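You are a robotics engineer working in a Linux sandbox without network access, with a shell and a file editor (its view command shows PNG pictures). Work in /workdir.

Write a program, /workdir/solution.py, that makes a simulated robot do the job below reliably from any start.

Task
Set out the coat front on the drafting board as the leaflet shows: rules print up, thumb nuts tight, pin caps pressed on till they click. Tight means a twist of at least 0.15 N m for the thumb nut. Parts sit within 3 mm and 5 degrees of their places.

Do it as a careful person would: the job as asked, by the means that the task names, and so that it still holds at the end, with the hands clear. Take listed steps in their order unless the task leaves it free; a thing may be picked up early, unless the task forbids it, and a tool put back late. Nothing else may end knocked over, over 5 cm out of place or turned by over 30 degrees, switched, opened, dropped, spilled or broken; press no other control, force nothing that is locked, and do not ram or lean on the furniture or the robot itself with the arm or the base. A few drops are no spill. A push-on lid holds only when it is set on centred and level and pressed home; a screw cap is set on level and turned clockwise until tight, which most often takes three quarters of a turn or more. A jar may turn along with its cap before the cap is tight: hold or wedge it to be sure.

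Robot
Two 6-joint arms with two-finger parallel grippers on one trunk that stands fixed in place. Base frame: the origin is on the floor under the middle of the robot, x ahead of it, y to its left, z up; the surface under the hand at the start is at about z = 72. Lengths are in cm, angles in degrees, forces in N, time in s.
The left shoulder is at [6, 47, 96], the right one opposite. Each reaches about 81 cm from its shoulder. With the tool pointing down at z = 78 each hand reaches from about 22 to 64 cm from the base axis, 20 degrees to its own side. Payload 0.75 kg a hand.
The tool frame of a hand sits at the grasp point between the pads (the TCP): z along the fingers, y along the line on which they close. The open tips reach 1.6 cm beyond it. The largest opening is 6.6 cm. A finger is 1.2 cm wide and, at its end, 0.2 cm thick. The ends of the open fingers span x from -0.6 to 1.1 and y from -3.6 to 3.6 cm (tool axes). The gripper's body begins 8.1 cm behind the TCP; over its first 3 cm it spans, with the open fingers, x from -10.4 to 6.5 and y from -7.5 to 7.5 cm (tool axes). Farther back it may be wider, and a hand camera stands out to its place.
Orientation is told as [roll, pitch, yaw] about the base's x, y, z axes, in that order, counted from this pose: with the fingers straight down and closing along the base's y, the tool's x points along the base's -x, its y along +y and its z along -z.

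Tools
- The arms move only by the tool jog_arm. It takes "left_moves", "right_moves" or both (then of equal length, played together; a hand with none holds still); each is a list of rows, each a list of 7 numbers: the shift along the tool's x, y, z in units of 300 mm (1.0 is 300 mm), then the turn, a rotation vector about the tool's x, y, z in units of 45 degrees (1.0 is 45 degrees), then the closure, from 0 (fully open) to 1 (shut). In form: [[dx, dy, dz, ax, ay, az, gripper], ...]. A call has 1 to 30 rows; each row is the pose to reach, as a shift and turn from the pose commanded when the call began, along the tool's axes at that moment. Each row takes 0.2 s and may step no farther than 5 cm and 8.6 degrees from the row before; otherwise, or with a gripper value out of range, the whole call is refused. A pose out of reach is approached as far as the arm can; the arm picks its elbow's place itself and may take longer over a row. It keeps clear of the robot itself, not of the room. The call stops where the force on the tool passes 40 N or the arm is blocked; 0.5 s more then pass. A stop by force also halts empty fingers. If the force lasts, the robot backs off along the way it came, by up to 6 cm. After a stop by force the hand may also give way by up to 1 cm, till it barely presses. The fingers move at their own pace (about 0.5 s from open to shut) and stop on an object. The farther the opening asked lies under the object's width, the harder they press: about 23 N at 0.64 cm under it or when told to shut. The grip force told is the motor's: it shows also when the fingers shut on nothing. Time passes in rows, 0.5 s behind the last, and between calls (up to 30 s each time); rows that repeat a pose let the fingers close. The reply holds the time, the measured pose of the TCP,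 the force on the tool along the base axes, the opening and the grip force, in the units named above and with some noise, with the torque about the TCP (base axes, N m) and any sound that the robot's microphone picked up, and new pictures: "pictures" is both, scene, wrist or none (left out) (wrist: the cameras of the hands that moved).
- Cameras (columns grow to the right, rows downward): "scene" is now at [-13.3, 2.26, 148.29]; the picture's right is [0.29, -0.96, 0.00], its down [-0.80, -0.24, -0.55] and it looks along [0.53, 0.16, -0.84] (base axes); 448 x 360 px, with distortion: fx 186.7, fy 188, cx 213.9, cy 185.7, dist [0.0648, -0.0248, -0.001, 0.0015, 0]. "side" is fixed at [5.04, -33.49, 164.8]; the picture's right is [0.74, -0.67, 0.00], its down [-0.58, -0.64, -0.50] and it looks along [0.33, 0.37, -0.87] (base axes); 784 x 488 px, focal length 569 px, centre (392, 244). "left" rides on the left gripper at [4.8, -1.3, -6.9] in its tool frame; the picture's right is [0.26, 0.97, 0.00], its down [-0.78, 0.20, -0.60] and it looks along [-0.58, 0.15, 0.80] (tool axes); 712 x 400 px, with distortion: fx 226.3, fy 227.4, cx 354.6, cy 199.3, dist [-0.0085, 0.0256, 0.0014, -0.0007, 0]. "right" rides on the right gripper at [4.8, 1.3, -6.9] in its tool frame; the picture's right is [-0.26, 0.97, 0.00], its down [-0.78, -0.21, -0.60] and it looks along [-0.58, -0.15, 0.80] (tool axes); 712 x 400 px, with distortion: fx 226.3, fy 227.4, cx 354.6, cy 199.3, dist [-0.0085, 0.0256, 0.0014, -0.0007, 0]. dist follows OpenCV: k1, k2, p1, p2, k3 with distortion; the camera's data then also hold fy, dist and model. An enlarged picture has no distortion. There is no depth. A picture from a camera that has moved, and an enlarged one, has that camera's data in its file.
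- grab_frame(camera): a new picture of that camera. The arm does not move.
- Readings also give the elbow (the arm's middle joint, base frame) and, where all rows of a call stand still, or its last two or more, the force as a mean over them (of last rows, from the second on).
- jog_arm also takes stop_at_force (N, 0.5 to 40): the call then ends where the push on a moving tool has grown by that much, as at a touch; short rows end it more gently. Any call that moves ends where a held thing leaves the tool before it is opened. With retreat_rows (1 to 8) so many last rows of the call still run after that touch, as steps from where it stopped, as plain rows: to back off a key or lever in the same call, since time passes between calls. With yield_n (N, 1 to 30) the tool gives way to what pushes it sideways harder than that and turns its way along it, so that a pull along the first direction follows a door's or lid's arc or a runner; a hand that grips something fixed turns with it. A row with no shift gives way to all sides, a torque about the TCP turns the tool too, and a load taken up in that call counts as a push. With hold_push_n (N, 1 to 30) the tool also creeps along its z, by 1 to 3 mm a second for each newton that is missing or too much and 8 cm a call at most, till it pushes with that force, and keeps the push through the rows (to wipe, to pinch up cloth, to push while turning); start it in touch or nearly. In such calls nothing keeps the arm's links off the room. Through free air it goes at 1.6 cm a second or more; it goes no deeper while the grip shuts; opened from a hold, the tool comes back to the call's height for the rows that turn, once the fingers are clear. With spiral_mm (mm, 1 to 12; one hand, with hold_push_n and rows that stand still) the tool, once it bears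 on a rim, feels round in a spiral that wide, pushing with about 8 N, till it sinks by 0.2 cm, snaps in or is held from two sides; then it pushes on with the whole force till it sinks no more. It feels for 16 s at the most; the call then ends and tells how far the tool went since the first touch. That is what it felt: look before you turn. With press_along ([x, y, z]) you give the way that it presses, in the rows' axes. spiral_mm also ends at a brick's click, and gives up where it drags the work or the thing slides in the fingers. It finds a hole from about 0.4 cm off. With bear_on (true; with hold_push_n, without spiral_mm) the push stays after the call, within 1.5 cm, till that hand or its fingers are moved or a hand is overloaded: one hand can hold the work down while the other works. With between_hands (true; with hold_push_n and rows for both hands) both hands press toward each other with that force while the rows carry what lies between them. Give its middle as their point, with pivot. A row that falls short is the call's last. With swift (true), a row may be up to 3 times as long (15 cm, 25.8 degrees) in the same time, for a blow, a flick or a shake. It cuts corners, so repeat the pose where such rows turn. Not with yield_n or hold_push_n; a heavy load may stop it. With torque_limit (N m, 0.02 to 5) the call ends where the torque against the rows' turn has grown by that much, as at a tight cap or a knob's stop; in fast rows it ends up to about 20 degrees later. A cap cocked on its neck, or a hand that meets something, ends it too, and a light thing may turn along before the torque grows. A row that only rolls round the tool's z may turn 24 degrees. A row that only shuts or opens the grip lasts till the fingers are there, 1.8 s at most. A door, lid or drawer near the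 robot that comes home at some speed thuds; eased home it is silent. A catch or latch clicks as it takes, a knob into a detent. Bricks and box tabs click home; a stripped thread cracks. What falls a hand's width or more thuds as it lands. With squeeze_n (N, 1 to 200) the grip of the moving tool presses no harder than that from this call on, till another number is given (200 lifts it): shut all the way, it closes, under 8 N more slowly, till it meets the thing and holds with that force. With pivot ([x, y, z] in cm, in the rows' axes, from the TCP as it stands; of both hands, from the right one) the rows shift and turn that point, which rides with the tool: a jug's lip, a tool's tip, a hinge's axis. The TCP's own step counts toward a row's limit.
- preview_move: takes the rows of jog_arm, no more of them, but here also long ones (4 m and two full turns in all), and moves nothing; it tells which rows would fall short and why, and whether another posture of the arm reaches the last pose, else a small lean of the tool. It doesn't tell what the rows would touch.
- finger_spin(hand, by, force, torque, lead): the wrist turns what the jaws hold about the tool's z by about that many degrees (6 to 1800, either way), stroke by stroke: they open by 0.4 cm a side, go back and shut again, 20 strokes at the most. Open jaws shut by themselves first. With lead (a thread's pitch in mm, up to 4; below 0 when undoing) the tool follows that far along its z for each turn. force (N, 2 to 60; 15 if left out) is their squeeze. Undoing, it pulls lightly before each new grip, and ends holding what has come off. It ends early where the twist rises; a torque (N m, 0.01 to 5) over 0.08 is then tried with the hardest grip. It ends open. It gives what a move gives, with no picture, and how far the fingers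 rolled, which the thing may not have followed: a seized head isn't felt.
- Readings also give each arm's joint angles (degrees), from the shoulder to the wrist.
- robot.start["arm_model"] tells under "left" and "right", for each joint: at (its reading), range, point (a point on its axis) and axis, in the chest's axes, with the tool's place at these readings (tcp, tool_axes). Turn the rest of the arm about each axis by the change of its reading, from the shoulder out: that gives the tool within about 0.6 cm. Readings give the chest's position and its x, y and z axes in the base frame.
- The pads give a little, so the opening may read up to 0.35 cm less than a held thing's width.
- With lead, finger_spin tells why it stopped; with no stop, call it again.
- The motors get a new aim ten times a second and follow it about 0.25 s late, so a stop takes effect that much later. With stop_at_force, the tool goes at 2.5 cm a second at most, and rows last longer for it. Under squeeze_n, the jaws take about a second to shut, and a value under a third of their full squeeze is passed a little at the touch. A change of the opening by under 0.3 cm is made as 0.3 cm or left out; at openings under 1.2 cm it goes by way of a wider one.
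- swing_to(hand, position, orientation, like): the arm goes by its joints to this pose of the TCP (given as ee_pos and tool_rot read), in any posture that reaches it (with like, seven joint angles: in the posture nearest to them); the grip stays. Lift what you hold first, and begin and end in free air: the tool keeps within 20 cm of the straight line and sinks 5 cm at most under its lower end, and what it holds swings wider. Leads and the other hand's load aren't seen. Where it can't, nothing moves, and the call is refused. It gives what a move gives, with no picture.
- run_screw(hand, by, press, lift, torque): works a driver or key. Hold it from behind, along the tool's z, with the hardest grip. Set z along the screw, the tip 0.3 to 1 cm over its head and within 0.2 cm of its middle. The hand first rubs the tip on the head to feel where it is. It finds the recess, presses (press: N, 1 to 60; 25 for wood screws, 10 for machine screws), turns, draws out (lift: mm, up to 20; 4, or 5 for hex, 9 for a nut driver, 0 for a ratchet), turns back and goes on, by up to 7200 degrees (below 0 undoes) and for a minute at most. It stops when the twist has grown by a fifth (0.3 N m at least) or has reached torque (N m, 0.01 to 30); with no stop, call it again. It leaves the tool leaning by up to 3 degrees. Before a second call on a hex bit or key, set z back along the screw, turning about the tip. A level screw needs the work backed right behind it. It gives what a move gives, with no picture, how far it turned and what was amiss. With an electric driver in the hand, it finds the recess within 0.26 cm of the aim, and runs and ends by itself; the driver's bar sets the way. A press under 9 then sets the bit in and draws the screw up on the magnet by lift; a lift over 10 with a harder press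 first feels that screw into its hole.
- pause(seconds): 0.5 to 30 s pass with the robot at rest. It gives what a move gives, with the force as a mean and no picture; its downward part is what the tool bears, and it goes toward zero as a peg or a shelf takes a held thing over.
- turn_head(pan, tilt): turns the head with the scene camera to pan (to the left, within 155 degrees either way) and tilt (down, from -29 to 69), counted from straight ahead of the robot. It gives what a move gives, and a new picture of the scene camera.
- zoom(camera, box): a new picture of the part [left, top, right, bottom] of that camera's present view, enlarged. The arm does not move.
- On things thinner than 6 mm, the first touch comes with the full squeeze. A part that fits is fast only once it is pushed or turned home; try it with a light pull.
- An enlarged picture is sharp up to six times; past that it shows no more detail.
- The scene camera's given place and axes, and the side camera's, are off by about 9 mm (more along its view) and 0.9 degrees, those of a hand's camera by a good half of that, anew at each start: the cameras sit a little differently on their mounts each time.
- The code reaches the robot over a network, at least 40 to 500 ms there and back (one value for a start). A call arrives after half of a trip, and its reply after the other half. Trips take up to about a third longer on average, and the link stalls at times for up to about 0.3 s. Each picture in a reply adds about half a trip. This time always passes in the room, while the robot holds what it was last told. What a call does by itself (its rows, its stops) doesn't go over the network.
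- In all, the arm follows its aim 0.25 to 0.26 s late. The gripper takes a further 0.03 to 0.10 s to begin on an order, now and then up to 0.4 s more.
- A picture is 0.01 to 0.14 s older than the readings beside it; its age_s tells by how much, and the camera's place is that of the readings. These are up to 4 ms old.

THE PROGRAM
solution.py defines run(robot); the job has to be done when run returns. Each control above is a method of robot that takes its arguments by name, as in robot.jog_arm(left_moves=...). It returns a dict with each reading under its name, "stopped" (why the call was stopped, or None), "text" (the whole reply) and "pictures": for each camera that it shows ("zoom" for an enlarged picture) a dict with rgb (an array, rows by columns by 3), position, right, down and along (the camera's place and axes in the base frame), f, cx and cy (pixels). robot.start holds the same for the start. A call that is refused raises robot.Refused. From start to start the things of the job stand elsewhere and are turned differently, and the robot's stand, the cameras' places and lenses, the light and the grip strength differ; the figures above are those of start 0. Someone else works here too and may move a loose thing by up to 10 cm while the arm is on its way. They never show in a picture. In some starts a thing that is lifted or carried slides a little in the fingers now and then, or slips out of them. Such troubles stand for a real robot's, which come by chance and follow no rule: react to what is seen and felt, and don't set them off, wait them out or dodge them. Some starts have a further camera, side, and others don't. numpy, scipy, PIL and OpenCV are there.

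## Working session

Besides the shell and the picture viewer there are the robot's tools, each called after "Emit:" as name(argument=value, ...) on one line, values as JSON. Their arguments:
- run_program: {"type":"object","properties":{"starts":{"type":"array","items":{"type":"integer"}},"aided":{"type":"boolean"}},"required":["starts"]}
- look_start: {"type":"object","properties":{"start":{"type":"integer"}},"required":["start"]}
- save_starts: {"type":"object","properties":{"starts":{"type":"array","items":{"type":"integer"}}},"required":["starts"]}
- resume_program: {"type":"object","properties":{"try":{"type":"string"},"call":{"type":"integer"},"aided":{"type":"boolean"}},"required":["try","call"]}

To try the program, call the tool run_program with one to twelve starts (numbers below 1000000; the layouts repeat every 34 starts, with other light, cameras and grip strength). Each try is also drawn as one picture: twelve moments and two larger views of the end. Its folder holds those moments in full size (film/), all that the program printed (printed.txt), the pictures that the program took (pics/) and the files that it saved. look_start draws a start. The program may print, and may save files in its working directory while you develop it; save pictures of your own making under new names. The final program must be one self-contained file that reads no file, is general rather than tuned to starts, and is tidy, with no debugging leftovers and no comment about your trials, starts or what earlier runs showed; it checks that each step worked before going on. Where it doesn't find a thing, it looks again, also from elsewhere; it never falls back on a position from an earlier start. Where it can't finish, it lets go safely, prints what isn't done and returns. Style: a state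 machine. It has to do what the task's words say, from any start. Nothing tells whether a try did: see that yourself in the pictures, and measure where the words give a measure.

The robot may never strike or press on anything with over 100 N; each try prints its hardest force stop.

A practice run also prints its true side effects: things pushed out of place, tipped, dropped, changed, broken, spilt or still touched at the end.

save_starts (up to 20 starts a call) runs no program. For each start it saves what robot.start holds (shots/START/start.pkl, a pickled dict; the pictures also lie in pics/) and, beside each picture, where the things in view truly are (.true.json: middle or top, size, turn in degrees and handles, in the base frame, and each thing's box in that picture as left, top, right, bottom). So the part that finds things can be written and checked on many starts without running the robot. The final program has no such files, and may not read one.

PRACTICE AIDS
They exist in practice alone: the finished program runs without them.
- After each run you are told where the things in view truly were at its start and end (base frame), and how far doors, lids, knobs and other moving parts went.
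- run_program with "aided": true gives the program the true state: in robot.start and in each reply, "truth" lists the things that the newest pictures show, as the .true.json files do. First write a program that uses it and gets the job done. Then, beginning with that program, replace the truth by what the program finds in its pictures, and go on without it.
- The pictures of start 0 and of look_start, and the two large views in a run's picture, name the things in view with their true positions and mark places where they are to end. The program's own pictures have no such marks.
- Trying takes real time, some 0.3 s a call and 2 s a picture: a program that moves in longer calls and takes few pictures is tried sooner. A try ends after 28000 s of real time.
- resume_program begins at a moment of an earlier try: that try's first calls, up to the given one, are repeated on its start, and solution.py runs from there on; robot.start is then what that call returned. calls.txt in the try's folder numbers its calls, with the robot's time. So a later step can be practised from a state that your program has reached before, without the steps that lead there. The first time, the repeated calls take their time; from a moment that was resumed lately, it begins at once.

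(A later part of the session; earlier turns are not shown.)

Emit:
run_program(starts=[68,72,76,81,40,41,49,50,51,52,56,57])

```text
start 68: the program ran to its end; ended at 2840 s after 1693 calls; force stops 0; side effects: none; picture: runs/042_start68/film.png
truly, at the start (base frame, cm): drafting board middle [42.4, 11.6, 74.2], turned 85.0 degrees; long drafting rule middle [44.5, 51.7, 73.8], turned -2.0 degrees; long drafting rule middle [44.2, 46.5, 73.8], turned -2.0 degrees; top line rule middle [43.8, 36.1, 73.8], turned -2.0 degrees; chest line rule middle [51.0, -16.0, 73.8], turned 0.0 degrees; waist line rule middle [51.0, -11.0, 73.8], turned 0.0 degrees; pocket line rule middle [51.0, -21.0, 73.8], turned 0.0 degrees; lapel rule middle [44.0, 41.3, 73.8], turned -2.0 degrees; armhole template middle [51.6, -28.1, 73.8], turned 0.0 degrees; button peg middle [30.1, -31.7, 74.3], turned 168.0 degrees; button peg middle [27.5, -17.6, 73.5], turned 36.0 degrees; thumb nut middle [39.5, -11.5, 73.5], turned 90.0 degrees; thumb nut middle [39.5, -17.5, 73.5], turned 90.0 degrees; thumb nut middle [39.5, -23.5, 73.5], turned 90.0 degrees; thumb nut middle [40.9, -28.7, 73.5], turned -175.0 degrees; pin cap middle [34.8, -10.9, 73.6], turned 90.0 degrees
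truly, at the end (base frame, cm): drafting board middle [42.3, 11.4, 74.2], turned 85.0 degrees; long drafting rule middle [35.9, 12.4, 74.2], turned 85.0 degrees; long drafting rule middle [48.9, 11.3, 74.2], turned 85.0 degrees; top line rule middle [43.6, 24.9, 74.7], turned 175.0 degrees; chest line rule middle [42.6, 13.6, 74.7], turned 176.0 degrees; waist line rule middle [41.7, 4.3, 74.7], turned -5.0 degrees; pocket line rule middle [41.2, -1.0, 74.7], turned -5.0 degrees; lapel rule middle [46.1, 14.3, 75.2], turned -78.0 degrees; armhole template middle [38.0, 19.7, 75.2], turned 85.0 degrees; button peg middle [51.3, 1.9, 74.3], turned 38.0 degrees; button peg middle [51.8, 8.1, 74.3], turned 144.0 degrees; thumb nut middle [47.8, -1.6, 75.7], turned 65.0 degrees; thumb nut middle [34.8, -0.4, 75.7], turned -170.0 degrees; thumb nut middle [50.0, 24.3, 75.7], turned -65.0 degrees; thumb nut middle [37.0, 25.5, 76.2], turned 14.0 degrees; pin cap middle [48.2, 3.8, 76.4], turned 100.0 degrees
The coat front is set out.

start 72: the program ran to its end; ended at 3625 s after 2460 calls; force stops 15, the hardest at 44 N; side effects: none; picture: runs/042_start72/film.png
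truly, at the start (base frame, cm): drafting board middle [55.8, 11.7, 74.2], turned 84.0 degrees; long drafting rule middle [55.3, 51.9, 73.8], turned -3.0 degrees; long drafting rule middle [55.0, 46.7, 73.8], turned -3.0 degrees; top line rule middle [54.5, 36.3, 73.8], turned -3.0 degrees; chest line rule middle [61.0, -16.0, 73.8], turned 0.0 degrees; waist line rule middle [61.0, -11.0, 73.8], turned 0.0 degrees; pocket line rule middle [61.0, -21.0, 73.8], turned 0.0 degrees; lapel rule middle [54.7, 41.5, 73.8], turned -3.0 degrees; armhole template middle [61.6, -28.1, 73.8], turned 0.0 degrees; button peg middle [36.4, -30.7, 72.9], turned -86.0 degrees; button peg middle [40.1, -12.6, 74.3], turned -83.0 degrees; thumb nut middle [49.5, -11.5, 73.5], turned 90.0 degrees; thumb nut middle [49.5, -17.5, 73.5], turned 90.0 degrees; thumb nut middle [49.5, -23.5, 73.5], turned 90.0 degrees; thumb nut middle [49.5, -29.5, 73.5], turned 90.0 degrees; pin cap middle [44.8, -10.9, 73.6], turned 90.0 degrees
truly, at the end (base frame, cm): drafting board middle [52.2, 13.1, 74.2], turned 85.0 degrees; long drafting rule middle [45.8, 14.3, 74.2], turned 84.0 degrees; long drafting rule middle [58.7, 13.0, 74.2], turned 85.0 degrees; top line rule middle [55.5, 23.6, 74.7], turned 173.0 degrees; chest line rule middle [52.4, 15.2, 74.7], turned 174.0 degrees; waist line rule middle [51.5, 6.1, 74.7], turned 175.0 degrees; pocket line rule middle [51.0, 0.8, 74.7], turned -5.0 degrees; lapel rule middle [56.0, 16.1, 75.2], turned -79.0 degrees; armhole template middle [47.7, 21.5, 75.9], turned 82.0 degrees; button peg middle [36.4, -30.7, 72.9], turned -86.0 degrees; button peg middle [40.1, -12.6, 74.3], turned -83.0 degrees; thumb nut middle [57.5, 0.1, 75.7], turned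 161.0 degrees; thumb nut middle [44.5, 1.3, 75.7], turned 138.0 degrees; thumb nut middle [59.9, 26.0, 75.7], turned 165.0 degrees; thumb nut middle [47.0, 27.2, 76.0], turned 79.0 degrees; pin cap middle [58.0, 5.5, 76.4], turned 117.0 degrees
Not done: 1 x pin cap, 2 x button peg

start 76: the program ran to its end; ended at 3966 s after 1906 calls; force stops 0; side effects: none; picture: runs/042_start76/film.png
truly, at the start (base frame, cm): drafting board middle [48.9, 22.7, 74.2], turned -2.0 degrees; long drafting rule middle [49.0, 56.3, 73.8], turned 0.0 degrees; long drafting rule middle [49.0, 51.1, 73.8], turned 0.0 degrees; top line rule middle [49.0, 40.7, 73.8], turned 0.0 degrees; chest line rule middle [55.3, -10.2, 73.8], turned 1.0 degrees; waist line rule middle [55.3, -5.2, 73.8], turned 1.0 degrees; pocket line rule middle [55.4, -15.2, 73.8], turned 1.0 degrees; lapel rule middle [49.0, 45.9, 73.8], turned 0.0 degrees; armhole template middle [56.1, -22.3, 73.8], turned 1.0 degrees; button peg middle [35.7, -8.4, 74.3], turned 159.0 degrees; button peg middle [33.3, -26.2, 74.3], turned -41.0 degrees; thumb nut middle [44.1, -6.7, 73.5], turned -72.0 degrees; thumb nut middle [43.9, -11.9, 73.5], turned 91.0 degrees; thumb nut middle [43.9, -17.8, 73.5], turned 91.0 degrees; thumb nut middle [44.0, -23.8, 73.5], turned 91.0 degrees; pin cap middle [39.1, -5.3, 73.6], turned 91.0 degrees
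truly, at the end (base frame, cm): drafting board middle [48.9, 22.7, 74.2], turned -2.0 degrees; long drafting rule middle [49.6, 29.2, 74.2], turned -2.0 degrees; long drafting rule middle [49.2, 16.2, 74.2], turned -2.0 degrees; top line rule middle [62.5, 22.2, 74.7], turned 88.0 degrees; chest line rule middle [51.1, 22.7, 74.7], turned -92.0 degrees; waist line rule middle [41.9, 22.9, 74.7], turned -92.0 degrees; pocket line rule middle [36.5, 23.0, 74.7], turned -92.0 degrees; lapel rule middle [52.1, 19.1, 75.2], turned 15.0 degrees; armhole template middle [56.9, 27.5, 75.2], turned -2.0 degrees; button peg middle [46.1, 13.0, 74.3], turned 106.0 degrees; button peg middle [39.8, 13.1, 74.3], turned 39.0 degrees; thumb nut middle [62.2, 15.8, 75.7], turned -28.0 degrees; thumb nut middle [62.6, 28.8, 76.2], turned 167.0 degrees; thumb nut middle [36.2, 16.6, 75.7], turned 145.0 degrees; thumb nut middle [36.7, 29.6, 75.7], turned 161.0 degrees; pin cap middle [62.4, 21.9, 76.4], turned 138.0 degrees
The coat front is set out.

start 81: the program ran to its end; ended at 2993 s after 1497 calls; force stops 0; side effects: none; picture: runs/042_start81/film.png
truly, at the start (base frame, cm): drafting board middle [39.1, 22.5, 74.2], turned -88.0 degrees; long drafting rule middle [45.6, 60.8, 73.8], turned -1.0 degrees; long drafting rule middle [45.5, 55.6, 73.8], turned -1.0 degrees; top line rule middle [45.3, 45.2, 73.8], turned -1.0 degrees; chest line rule middle [51.0, -6.0, 73.8], turned 0.0 degrees; waist line rule middle [51.0, -1.0, 73.8], turned 0.0 degrees; pocket line rule middle [51.0, -11.0, 73.8], turned 0.0 degrees; lapel rule middle [45.4, 50.4, 73.8], turned -1.0 degrees; armhole template middle [51.6, -18.1, 73.8], turned 0.0 degrees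; button peg middle [28.4, 0.8, 74.3], turned 7.0 degrees; button peg middle [31.1, -20.4, 74.3], turned -80.0 degrees; thumb nut middle [39.5, -1.5, 73.5], turned 90.0 degrees; thumb nut middle [39.5, -7.5, 73.5], turned 90.0 degrees; thumb nut middle [39.5, -13.5, 73.5], turned 90.0 degrees; thumb nut middle [39.5, -19.5, 73.5], turned 90.0 degrees; pin cap middle [34.8, -0.9, 73.6], turned 90.0 degrees
truly, at the end (base frame, cm): drafting board middle [38.9, 22.5, 74.2], turned -88.0 degrees; long drafting rule middle [32.5, 21.7, 74.2], turned -88.0 degrees; long drafting rule middle [45.4, 22.2, 74.2], turned -88.0 degrees; top line rule middle [39.5, 9.0, 74.7], turned 2.0 degrees; chest line rule middle [39.0, 20.4, 74.7], turned -178.0 degrees; waist line rule middle [38.8, 29.6, 74.7], turned -178.0 degrees; pocket line rule middle [38.5, 35.0, 74.7], turned 2.0 degrees; lapel rule middle [35.6, 19.2, 75.2], turned -71.0 degrees; armhole template middle [44.2, 14.9, 75.2], turned -88.0 degrees; button peg middle [29.1, 24.6, 74.3], turned 35.0 degrees; button peg middle [28.8, 31.0, 74.3], turned -66.0 degrees; thumb nut middle [45.9, 9.2, 76.2], turned -159.0 degrees; thumb nut middle [32.9, 8.8, 75.7], turned 145.0 degrees; thumb nut middle [45.0, 35.2, 75.7], turned -105.0 degrees; thumb nut middle [32.0, 34.8, 75.7], turned -97.0 degrees; pin cap middle [39.0, 9.0, 76.4], turned 51.0 degrees
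The coat front is set out.

start 40: the program ran to its end; ended at 3437 s after 1895 calls; force stops 2, the hardest at 40 N; side effects: none; picture: runs/042_start40/film.png
truly, at the start (base frame, cm): drafting board middle [39.0, 17.8, 74.2], turned -92.0 degrees; long drafting rule middle [45.2, 56.7, 73.8], turned 1.0 degrees; long drafting rule middle [45.3, 51.5, 73.8], turned 1.0 degrees; top line rule middle [45.6, 41.1, 73.8], turned 1.0 degrees; chest line rule middle [51.0, -11.0, 73.8], turned 0.0 degrees; waist line rule middle [51.0, -6.0, 73.8], turned 0.0 degrees; pocket line rule middle [51.0, -16.0, 73.8], turned 0.0 degrees; lapel rule middle [45.5, 46.3, 73.8], turned 1.0 degrees; armhole template middle [51.6, -23.1, 73.8], turned 0.0 degrees; button peg middle [31.7, -3.9, 74.3], turned 175.0 degrees; button peg middle [27.0, -11.1, 73.5], turned 111.0 degrees; thumb nut middle [39.5, -6.5, 73.5], turned 90.0 degrees; thumb nut middle [39.5, -12.5, 73.5], turned 90.0 degrees; thumb nut middle [39.5, -18.5, 73.5], turned 90.0 degrees; thumb nut middle [40.9, -25.2, 73.5], turned -9.0 degrees; pin cap middle [34.8, -5.9, 73.6], turned 90.0 degrees
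truly, at the end (base frame, cm): drafting board middle [38.9, 17.7, 74.2], turned -92.0 degrees; long drafting rule middle [32.5, 17.4, 74.2], turned -92.0 degrees; long drafting rule middle [45.5, 17.0, 74.2], turned -92.0 degrees; top line rule middle [38.5, 4.2, 74.7], turned -2.0 degrees; chest line rule middle [39.4, 17.7, 74.7], turned -21.0 degrees; waist line rule middle [39.3, 22.8, 75.0], turned 3.0 degrees; pocket line rule middle [39.3, 30.2, 74.7], turned -2.0 degrees; lapel rule middle [35.5, 14.8, 76.8], turned -75.0 degrees; armhole template middle [43.6, 9.7, 75.2], turned -92.0 degrees; button peg middle [29.3, 20.6, 74.3], turned 113.0 degrees; button peg middle [29.4, 26.9, 74.3], turned 6.0 degrees; thumb nut middle [45.0, 4.0, 76.2], turned 158.0 degrees; thumb nut middle [32.0, 4.4, 75.7], turned -153.0 degrees; thumb nut middle [45.9, 30.0, 75.7], turned 124.0 degrees; thumb nut middle [32.9, 30.4, 75.7], turned 21.0 degrees; pin cap middle [40.6, 9.1, 74.8], turned 107.0 degrees
The coat front is set out.

start 41: the program ran to its end; ended at 2779 s after 1477 calls; force stops 0; side effects: none; picture: runs/042_start41/film.png
truly, at the start (base frame, cm): drafting board middle [40.6, 21.6, 74.2], turned -90.0 degrees; long drafting rule middle [42.6, 59.9, 73.8], turned 2.0 degrees; long drafting rule middle [42.7, 54.7, 73.8], turned 2.0 degrees; top line rule middle [43.0, 44.3, 73.8], turned 2.0 degrees; chest line rule middle [51.0, -6.0, 73.8], turned 0.0 degrees; waist line rule middle [51.0, -1.0, 73.8], turned 0.0 degrees; pocket line rule middle [51.0, -11.0, 73.8], turned 0.0 degrees; lapel rule middle [42.9, 49.5, 73.8], turned 2.0 degrees; armhole template middle [51.6, -18.1, 73.8], turned 0.0 degrees;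 button peg middle [28.4, -23.4, 73.5], turned -121.0 degrees; button peg middle [27.3, -19.6, 73.5], turned 5.0 degrees; thumb nut middle [39.5, -1.5, 73.5], turned 90.0 degrees; thumb nut middle [38.7, -6.3, 73.5], turned -152.0 degrees; thumb nut middle [39.5, -13.5, 73.5], turned 90.0 degrees; thumb nut middle [40.1, -21.2, 73.5], turned -126.0 degrees; pin cap middle [34.8, -0.9, 73.6], turned 90.0 degrees
truly, at the end (base frame, cm): drafting board middle [40.5, 21.6, 74.2], turned -90.0 degrees; long drafting rule middle [34.0, 21.1, 74.2], turned -90.0 degrees; long drafting rule middle [47.0, 21.0, 74.2], turned -90.0 degrees; top line rule middle [40.5, 8.1, 74.7], turned 0.0 degrees; chest line rule middle [40.5, 19.5, 74.7], turned 180.0 degrees; waist line rule middle [40.5, 28.7, 74.7], turned -180.0 degrees; pocket line rule middle [40.6, 34.1, 74.7], turned 0.0 degrees; lapel rule middle [37.1, 18.4, 75.2], turned -74.0 degrees; armhole template middle [45.4, 13.8, 75.2], turned -90.0 degrees; button peg middle [30.7, 30.5, 74.3], turned -76.0 degrees; button peg middle [30.7, 24.1, 74.3], turned -142.0 degrees; thumb nut middle [46.9, 8.1, 76.2], turned -167.0 degrees; thumb nut middle [33.9, 8.1, 75.7], turned -93.0 degrees; thumb nut middle [47.0, 34.1, 75.7], turned -60.0 degrees; thumb nut middle [34.0, 34.1, 75.7], turned 100.0 degrees; pin cap middle [40.0, 8.1, 76.4], turned 32.0 degrees
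The coat front is set out.

start 49: the program ran to its end; ended at 2729 s after 1443 calls; force stops 0; side effects: none; picture: runs/042_start49/film.png
truly, at the start (base frame, cm): drafting board middle [44.0, 12.9, 74.2], turned -94.0 degrees; long drafting rule middle [46.3, 51.5, 73.8], turned -1.0 degrees; long drafting rule middle [46.2, 46.3, 73.8], turned -1.0 degrees; top line rule middle [46.1, 35.9, 73.8], turned -1.0 degrees; chest line rule middle [51.0, -16.0, 73.8], turned 0.0 degrees; waist line rule middle [51.0, -11.0, 73.8], turned 0.0 degrees; pocket line rule middle [51.0, -21.0, 73.8], turned 0.0 degrees; lapel rule middle [46.1, 41.1, 73.8], turned -1.0 degrees; armhole template middle [51.6, -28.1, 73.8], turned 0.0 degrees; button peg middle [27.1, -27.0, 73.5], turned -147.0 degrees; button peg middle [39.8, -32.9, 73.5], turned -34.0 degrees; thumb nut middle [39.8, -13.1, 73.5], turned -132.0 degrees; thumb nut middle [39.5, -17.5, 73.5], turned 90.0 degrees; thumb nut middle [39.5, -23.5, 73.5], turned 90.0 degrees; thumb nut middle [40.1, -27.5, 73.5], turned -172.0 degrees; pin cap middle [34.8, -10.9, 73.6], turned 90.0 degrees
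truly, at the end (base frame, cm): drafting board middle [44.0, 12.9, 74.2], turned -94.0 degrees; long drafting rule middle [37.4, 12.8, 74.2], turned -94.0 degrees; long drafting rule middle [50.5, 11.8, 74.2], turned -94.0 degrees; top line rule middle [43.0, -0.6, 74.7], turned -4.0 degrees; chest line rule middle [43.8, 10.9, 74.7], turned -4.0 degrees; waist line rule middle [44.6, 20.0, 74.7], turned 175.0 degrees; pocket line rule middle [44.9, 25.3, 74.7], turned 176.0 degrees; lapel rule middle [40.3, 9.9, 75.2], turned -78.0 degrees; armhole template middle [48.3, 4.8, 75.2], turned -94.0 degrees; button peg middle [34.4, 16.1, 74.3], turned 150.0 degrees; button peg middle [34.9, 22.4, 74.3], turned -61.0 degrees; thumb nut middle [49.4, -1.0, 76.2], turned 4.0 degrees; thumb nut middle [36.4, 0.0, 75.7], turned -161.0 degrees; thumb nut middle [51.4, 24.9, 75.7], turned 82.0 degrees; thumb nut middle [38.4, 25.9, 75.7], turned -144.0 degrees; pin cap middle [42.5, -0.5, 76.4], turned 139.0 degrees
The coat front is set out.

start 50: the program ran to its end; ended at 3068 s after 1701 calls; force stops 0; side effects: none; picture: runs/042_start50/film.png
truly, at the start (base frame, cm): drafting board middle [47.0, 22.5, 74.2], turned -95.0 degrees; long drafting rule middle [44.0, 61.3, 73.8], turned 0.0 degrees; long drafting rule middle [44.0, 56.1, 73.8], turned 0.0 degrees; top line rule middle [44.0, 45.7, 73.8], turned 0.0 degrees; chest line rule middle [51.0, -6.0, 73.8], turned 0.0 degrees; waist line rule middle [51.0, -1.0, 73.8], turned 0.0 degrees; pocket line rule middle [51.0, -11.0, 73.8], turned 0.0 degrees; lapel rule middle [44.0, 50.9, 73.8], turned 0.0 degrees; armhole template middle [51.6, -18.1, 73.8], turned 0.0 degrees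; button peg middle [28.4, 0.7, 74.3], turned 85.0 degrees; button peg middle [28.9, -17.6, 74.3], turned -81.0 degrees; thumb nut middle [39.5, -1.5, 73.5], turned 90.0 degrees; thumb nut middle [39.5, -7.5, 73.5], turned 90.0 degrees; thumb nut middle [39.5, -13.5, 73.5], turned 90.0 degrees; thumb nut middle [39.5, -18.5, 73.5], turned -66.0 degrees; pin cap middle [34.8, -0.9, 73.6], turned 90.0 degrees
truly, at the end (base frame, cm): drafting board middle [46.9, 22.5, 74.2], turned -95.0 degrees; long drafting rule middle [40.3, 22.7, 74.2], turned -95.0 degrees; long drafting rule middle [53.4, 21.5, 74.2], turned -95.0 degrees; top line rule middle [45.7, 9.2, 74.7], turned -5.0 degrees; chest line rule middle [46.8, 20.5, 74.7], turned -5.0 degrees; waist line rule middle [47.6, 29.5, 74.7], turned 175.0 degrees; pocket line rule middle [48.0, 35.0, 74.7], turned 175.0 degrees; lapel rule middle [43.2, 19.8, 75.2], turned -78.0 degrees; armhole template middle [51.2, 14.4, 75.2], turned -95.0 degrees; button peg middle [37.4, 25.9, 74.3], turned 116.0 degrees; button peg middle [37.9, 32.1, 74.3], turned 153.0 degrees; thumb nut middle [52.1, 8.5, 76.2], turned 157.0 degrees; thumb nut middle [54.5, 34.4, 75.7], turned -125.0 degrees; thumb nut middle [39.2, 9.7, 75.7], turned 46.0 degrees; thumb nut middle [41.5, 35.6, 75.7], turned 170.0 degrees; pin cap middle [53.2, 19.9, 76.4], turned -157.0 degrees
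The coat front is set out.

start 51: the program ran to its end; ended at 2512 s after 1315 calls; force stops 1, the hardest at 40 N; side effects: none; picture: runs/042_start51/film.png
truly, at the start (base frame, cm): drafting board middle [41.0, 21.5, 74.2], turned -93.0 degrees; long drafting rule middle [41.5, 61.7, 73.8], turned 1.0 degrees; long drafting rule middle [41.6, 56.5, 73.8], turned 1.0 degrees; top line rule middle [41.9, 46.1, 73.8], turned 1.0 degrees; chest line rule middle [51.0, -6.0, 73.8], turned 0.0 degrees; waist line rule middle [51.0, -1.0, 73.8], turned 0.0 degrees; pocket line rule middle [51.0, -11.0, 73.8], turned 0.0 degrees; lapel rule middle [41.7, 51.3, 73.8], turned 1.0 degrees; armhole template middle [51.6, -18.1, 73.8], turned 0.0 degrees; button peg middle [28.3, -9.4, 74.3], turned -102.0 degrees; button peg middle [37.4, -23.2, 73.5], turned -173.0 degrees; thumb nut middle [39.5, -1.5, 73.5], turned 90.0 degrees; thumb nut middle [39.5, -7.5, 73.5], turned 90.0 degrees; thumb nut middle [39.5, -13.5, 73.5], turned 90.0 degrees; thumb nut middle [39.5, -19.5, 73.5], turned 90.0 degrees; pin cap middle [34.8, -0.9, 73.6], turned 90.0 degrees
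truly, at the end (base frame, cm): drafting board middle [41.0, 21.5, 74.2], turned -93.0 degrees; long drafting rule middle [34.5, 21.3, 74.2], turned -94.0 degrees; long drafting rule middle [47.4, 20.7, 74.2], turned -93.0 degrees; top line rule middle [40.2, 8.0, 74.7], turned -4.0 degrees; chest line rule middle [40.9, 19.4, 74.7], turned 176.0 degrees; waist line rule middle [41.4, 28.6, 74.7], turned 176.0 degrees; pocket line rule middle [41.8, 34.0, 74.7], turned 177.0 degrees; lapel rule middle [37.3, 18.6, 75.2], turned -77.0 degrees; armhole template middle [45.4, 13.4, 75.2], turned -93.0 degrees; button peg middle [43.1, 21.0, 74.8], turned -92.0 degrees; button peg middle [37.4, -23.2, 73.5], turned -173.0 degrees; thumb nut middle [46.7, 7.7, 76.2], turned 170.0 degrees; thumb nut middle [33.7, 8.4, 75.7], turned -164.0 degrees; thumb nut middle [48.2, 33.6, 75.7], turned 172.0 degrees; thumb nut middle [35.2, 34.4, 75.7], turned -175.0 degrees; pin cap middle [39.8, 8.1, 76.4], turned 46.0 degrees
Not done: 2 x button peg

start 52: the program ran to its end; ended at 629 s after 332 calls; force stops 0; side effects: none; picture: runs/042_start52/film.png
truly, at the start (base frame, cm): drafting board middle [40.8, 11.7, 74.2], turned -90.0 degrees; long drafting rule middle [42.6, 50.5, 73.8], turned -4.0 degrees; long drafting rule middle [42.2, 45.4, 73.8], turned -4.0 degrees; top line rule middle [41.5, 35.0, 73.8], turned -4.0 degrees; chest line rule middle [51.0, -16.0, 73.8], turned 0.0 degrees; waist line rule middle [51.0, -11.0, 73.8], turned 0.0 degrees; pocket line rule middle [51.0, -21.0, 73.8], turned 0.0 degrees; lapel rule middle [41.9, 40.2, 73.8], turned -4.0 degrees; armhole template middle [51.6, -28.1, 73.8], turned 0.0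 degrees; button peg middle [39.0, -33.3, 73.5], turned 62.0 degrees; button peg middle [28.2, -17.4, 74.3], turned 97.0 degrees; thumb nut middle [39.5, -11.5, 73.5], turned 90.0 degrees; thumb nut middle [39.5, -17.5, 73.5], turned 90.0 degrees; thumb nut middle [39.5, -23.5, 73.5], turned 90.0 degrees; thumb nut middle [39.5, -29.5, 73.5], turned 90.0 degrees; pin cap middle [34.8, -10.9, 73.6], turned 90.0 degrees
truly, at the end (base frame, cm): drafting board middle [40.8, 11.7, 74.2], turned -90.0 degrees; long drafting rule middle [34.3, 11.1, 74.2], turned -90.0 degrees; long drafting rule middle [47.3, 11.2, 74.2], turned -90.0 degrees; top line rule middle [40.9, -1.8, 74.7], turned 1.0 degrees; chest line rule middle [45.5, -6.9, 72.2], turned 3.0 degrees; waist line rule middle [51.0, -11.0, 73.8], turned 0.0 degrees; pocket line rule middle [51.0, -21.0, 73.8], turned 0.0 degrees; lapel rule middle [41.9, 40.2, 73.8], turned -4.0 degrees; armhole template middle [51.6, -28.1, 73.8], turned 0.0 degrees; button peg middle [39.0, -33.3, 73.5], turned 62.0 degrees; button peg middle [28.2, -17.4, 74.3], turned 97.0 degrees; thumb nut middle [39.5, -11.5, 73.5], turned 90.0 degrees; thumb nut middle [39.5, -17.5, 73.5], turned 90.0 degrees; thumb nut middle [39.5, -23.5, 73.5], turned 90.0 degrees; thumb nut middle [39.5, -29.5, 73.5], turned 90.0 degrees; pin cap middle [34.8, -10.9, 73.6], turned 90.0 degrees
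Not done: 1 x chest rule, 1 x waist rule, 1 x pocket rule, 1 x lapel rule, 1 x armhole template, 4 x thumb nut, 5 x pin cap, 2 x button peg

start 56: the program ran to its end; ended at 2718 s after 1517 calls; force stops 1, the hardest at 103 N; side effects: none; picture: runs/042_start56/film.png
truly, at the start (base frame, cm): drafting board middle [48.0, 22.9, 74.2], turned -93.0 degrees; long drafting rule middle [49.4, 61.5, 73.8], turned -2.0 degrees; long drafting rule middle [49.3, 56.3, 73.8], turned -2.0 degrees; top line rule middle [48.9, 45.9, 73.8], turned -2.0 degrees; chest line rule middle [56.0, -6.0, 73.8], turned 0.0 degrees; waist line rule middle [56.0, -1.0, 73.8], turned 0.0 degrees; pocket line rule middle [56.0, -11.0, 73.8], turned 0.0 degrees; lapel rule middle [49.1, 51.1, 73.8], turned -2.0 degrees; armhole template middle [56.6, -18.1, 73.8], turned 0.0 degrees; button peg middle [32.5, -10.2, 73.5], turned 130.0 degrees; button peg middle [35.6, -21.9, 74.3], turned -58.0 degrees; thumb nut middle [44.5, -1.5, 73.5], turned 90.0 degrees; thumb nut middle [44.5, -7.5, 73.5], turned 90.0 degrees; thumb nut middle [44.6, -14.5, 73.5], turned 160.0 degrees; thumb nut middle [44.5, -19.5, 73.5], turned 90.0 degrees; pin cap middle [39.8, -0.9, 73.6], turned 90.0 degrees
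truly, at the end (base frame, cm): drafting board middle [47.9, 23.1, 74.2], turned -92.0 degrees; long drafting rule middle [41.3, 22.8, 74.2], turned -92.0 degrees; long drafting rule middle [54.3, 22.3, 74.2], turned -92.0 degrees; top line rule middle [47.4, 9.6, 74.7], turned -2.0 degrees; chest line rule middle [47.8, 21.0, 74.7], turned -2.0 degrees; waist line rule middle [48.2, 30.2, 74.7], turned 178.0 degrees; pocket line rule middle [48.4, 35.5, 74.7], turned 178.0 degrees; lapel rule middle [44.2, 20.1, 75.2], turned -76.0 degrees; armhole template middle [52.5, 15.0, 75.2], turned -92.0 degrees; button peg middle [38.5, 32.3, 74.3], turned 136.0 degrees; button peg middle [38.3, 26.0, 74.3], turned 74.0 degrees; thumb nut middle [53.8, 9.3, 76.2], turned 133.0 degrees; thumb nut middle [40.8, 9.8, 75.7], turned 70.0 degrees; thumb nut middle [54.9, 35.3, 75.7], turned -139.0 degrees; thumb nut middle [41.9, 35.8, 75.7], turned 27.0 degrees; pin cap middle [46.9, 9.6, 76.4], turned 85.0 degrees
The coat front is set out.

start 57: the program ran to its end; ended at 2935 s after 1659 calls; force stops 0; side effects: none; picture: runs/042_start57/film.png
truly, at the start (base frame, cm): drafting board middle [41.9, 11.7, 74.2], turned -85.0 degrees; long drafting rule middle [44.6, 51.6, 73.8], turned 0.0 degrees; long drafting rule middle [44.6, 46.4, 73.8], turned 0.0 degrees; top line rule middle [44.6, 36.0, 73.8], turned 0.0 degrees; chest line rule middle [51.0, -16.0, 73.8], turned 0.0 degrees; waist line rule middle [51.0, -11.0, 73.8], turned 0.0 degrees; pocket line rule middle [51.0, -21.0, 73.8], turned 0.0 degrees; lapel rule middle [44.6, 41.2, 73.8], turned 0.0 degrees; armhole template middle [51.6, -28.1, 73.8], turned 0.0 degrees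; button peg middle [30.4, -28.1, 74.3], turned -143.0 degrees; button peg middle [27.2, -22.0, 73.5], turned 178.0 degrees; thumb nut middle [39.5, -11.5, 73.5], turned 90.0 degrees; thumb nut middle [40.0, -16.6, 73.5], turned 68.0 degrees; thumb nut middle [39.5, -23.5, 73.5], turned 90.0 degrees; thumb nut middle [38.7, -27.8, 73.5], turned -12.0 degrees; pin cap middle [34.8, -10.9, 73.6], turned 90.0 degrees
truly, at the end (base frame, cm): drafting board middle [41.8, 11.8, 74.2], turned -85.0 degrees; long drafting rule middle [35.4, 10.7, 74.2], turned -86.0 degrees; long drafting rule middle [48.3, 11.8, 74.2], turned -85.0 degrees; top line rule middle [42.9, -1.8, 74.7], turned 5.0 degrees; chest line rule middle [42.1, 9.7, 74.7], turned 5.0 degrees; waist line rule middle [41.2, 18.8, 74.7], turned -175.0 degrees; pocket line rule middle [40.9, 24.3, 74.7], turned -176.0 degrees; lapel rule middle [38.8, 8.2, 75.2], turned -69.0 degrees; armhole template middle [47.4, 4.4, 75.2], turned -85.0 degrees; button peg middle [31.9, 13.5, 74.3], turned 84.0 degrees; button peg middle [31.3, 19.8, 74.3], turned -22.0 degrees; thumb nut middle [49.4, -1.2, 76.2], turned -180.0 degrees; thumb nut middle [36.5, -2.2, 75.7], turned 150.0 degrees; thumb nut middle [47.3, 24.7, 75.7], turned -120.0 degrees; thumb nut middle [34.3, 23.7, 75.7], turned 157.0 degrees; pin cap middle [42.5, -1.7, 76.4], turned 120.0 degrees
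The coat front is set out.
```

```bash
cd /workdir; for s in 56 40 72 51 52; do echo "=== $s"; ./lg 042_start$s "!! (MISHAP|CRASH|SETBACK)" 400 | grep -v "SET_DOWN" | cut -c1-150 | head -30; done; grep -c CRASH runs/042_start*/out.txt
```

```text
=== 56
!! SETBACK in LOCATE long rule -> CHOOSE
!! SETBACK in PICK waist rule -> PLAN
!! MISHAP <run_path>.Mishap: stopped in row 2 (left hand): the force on the tool passed its limit at 103 N (the readings are from after the stop); the
!! SETBACK in PRESS pocket rule -> RECOVER
!! SETBACK in PICK armhole template -> LOCATE
!! SETBACK in PICK armhole template -> LOCATE
!! SETBACK in PICK armhole template -> LOCATE
!! SETBACK in PICK armhole template -> LOCATE
!! SETBACK in PICK armhole template -> LOCATE
!! MISHAP <run_path>.Slip: stopped in row 5 (right hand): the held thing left the tool; the commanded pose is now the measured one
!! SETBACK in CARRY thumb nut -> RECOVER
!! SETBACK in PICK pin cap -> LOCATE
!! SETBACK in LOCATE pin cap -> CHOOSE
=== 40
!! SETBACK in CHECK armhole template -> LOCATE
!! SETBACK in PICK armhole template -> LOCATE
!! SETBACK in PICK armhole template -> LOCATE
!! SETBACK in CHECK armhole template -> LOCATE
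!! SETBACK in CHECK armhole template -> LOCATE
!! SETBACK in CARRY armhole template -> CARRY
!! MISHAP <run_path>.Mishap: stopped in row 2 (left hand): the force on the tool passed its limit at 40 N (the readings are from after the stop); the 
!! SETBACK in INSERT pin cap -> RECOVER
!! MISHAP <run_path>.Mishap: stopped in row 2 (left hand): the force on the tool passed its limit at 40 N (the readings are from after the stop); the 
!! SETBACK in INSERT pin cap -> RECOVER
=== 72
!! SETBACK in INSERT lapel rule -> CARRY
!! MISHAP <run_path>.Mishap: stopped in row 2 (left hand): the force on the tool passed its limit at 40 N (the readings are from after the stop); the 
!! SETBACK in INSERT pin cap -> RECOVER
!! MISHAP <run_path>.Mishap: stopped in row 3 (left hand): the force on the tool passed its limit at 42 N (the readings are from after the stop); the 
!! SETBACK in INSERT pin cap -> RECOVER
!! MISHAP <run_path>.Mishap: stopped in row 2 (left hand): the force on the tool passed its limit at 42 N (the readings are from after the stop); the 
!! SETBACK in INSERT pin cap -> RECOVER
!! MISHAP <run_path>.Mishap: stopped in row 2 (left hand): the force on the tool passed its limit at 41 N (the readings are from after the stop); the 
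!! SETBACK in INSERT pin cap -> RECOVER
!! MISHAP <run_path>.Mishap: stopped in row 2 (left hand): the force on the tool passed its limit at 40 N (the readings are from after the stop); the 
!! SETBACK in INSERT pin cap -> RECOVER
!! MISHAP <run_path>.Mishap: stopped in row 2 (left hand): the force on the tool passed its limit at 44 N (the readings are from after the stop); the 
!! SETBACK in INSERT pin cap -> RECOVER
!! MISHAP <run_path>.Mishap: stopped in row 3 (left hand): the force on the tool passed its limit at 40 N (the readings are from after the stop); the 
!! SETBACK in INSERT pin cap -> RECOVER
!! MISHAP <run_path>.Mishap: stopped in row 3 (left hand): the force on the tool passed its limit at 41 N (the readings are from after the stop); the 
!! SETBACK in INSERT pin cap -> RECOVER
!! MISHAP <run_path>.Mishap: stopped in row 2 (left hand): the force on the tool passed its limit at 40 N (the readings are from after the stop); the 
!! SETBACK in INSERT pin cap -> RECOVER
!! MISHAP <run_path>.Mishap: stopped in row 2 (left hand): the force on the tool passed its limit at 40 N (the readings are from after the stop); the 
!! SETBACK in INSERT pin cap -> RECOVER
!! MISHAP <run_path>.Mishap: stopped in row 2 (left hand): the force on the tool passed its limit at 41 N (the readings are from after the stop); the 
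!! SETBACK in INSERT pin cap -> RECOVER
!! MISHAP <run_path>.Mishap: stopped in row 2 (left hand): the force on the tool passed its limit at 40 N (the readings are from after the stop); the 
!! SETBACK in INSERT pin cap -> RECOVER
!! MISHAP <run_path>.Mishap: stopped in row 2 (left hand): the force on the tool passed its limit at 42 N (the readings are from after the stop); the 
!! SETBACK in INSERT pin cap -> RECOVER
!! MISHAP <run_path>.Mishap: stopped in row 2 (left hand): the force on the tool passed its limit at 40 N (the readings are from after the stop); the 
!! SETBACK in INSERT pin cap -> RECOVER
!! MISHAP <run_path>.Mishap: stopped in row 3 (left hand): the force on the tool passed its limit at 40 N (the readings are from after the stop); the 
=== 51
!! SETBACK in LOCATE long rule -> CHOOSE
!! SETBACK in PICK waist rule -> LOCATE
!! MISHAP <run_path>.Mishap: stopped in row 3 (left hand): the force on the tool passed its limit at 40 N (the readings are from after the stop); the 
!! SETBACK in PRESS pin cap -> RECOVER
!! SETBACK in CHECK button peg -> LOCATE
!! SETBACK in LOCATE button peg -> CHOOSE
!! SETBACK in LOCATE button peg -> CHOOSE
!! SETBACK in LOCATE button peg -> CHOOSE
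!! SETBACK in PLAN button peg -> LOCATE
!! SETBACK in PLAN button peg -> LOCATE
!! SETBACK in PLAN button peg -> LOCATE
=== 52
!! MISHAP <run_path>.Slip: stopped in row 8 (right hand): the held thing left the tool; the commanded pose is now the measured one
!! SETBACK in CARRY chest rule -> RECOVER
!! SETBACK in PLAN chest rule -> LOCATE
!! SETBACK in PLAN chest rule -> LOCATE
!! SETBACK in PLAN chest rule -> LOCATE
runs/042_start40/out.txt:0
runs/042_start41/out.txt:0
runs/042_start49/out.txt:0
runs/042_start50/out.txt:0
runs/042_start51/out.txt:0
runs/042_start52/out.txt:0
runs/042_start56/out.txt:0
runs/042_start57/out.txt:0
runs/042_start68/out.txt:0
runs/042_start72/out.txt:0
runs/042_start76/out.txt:0
runs/042_start81/out.txt:0
```

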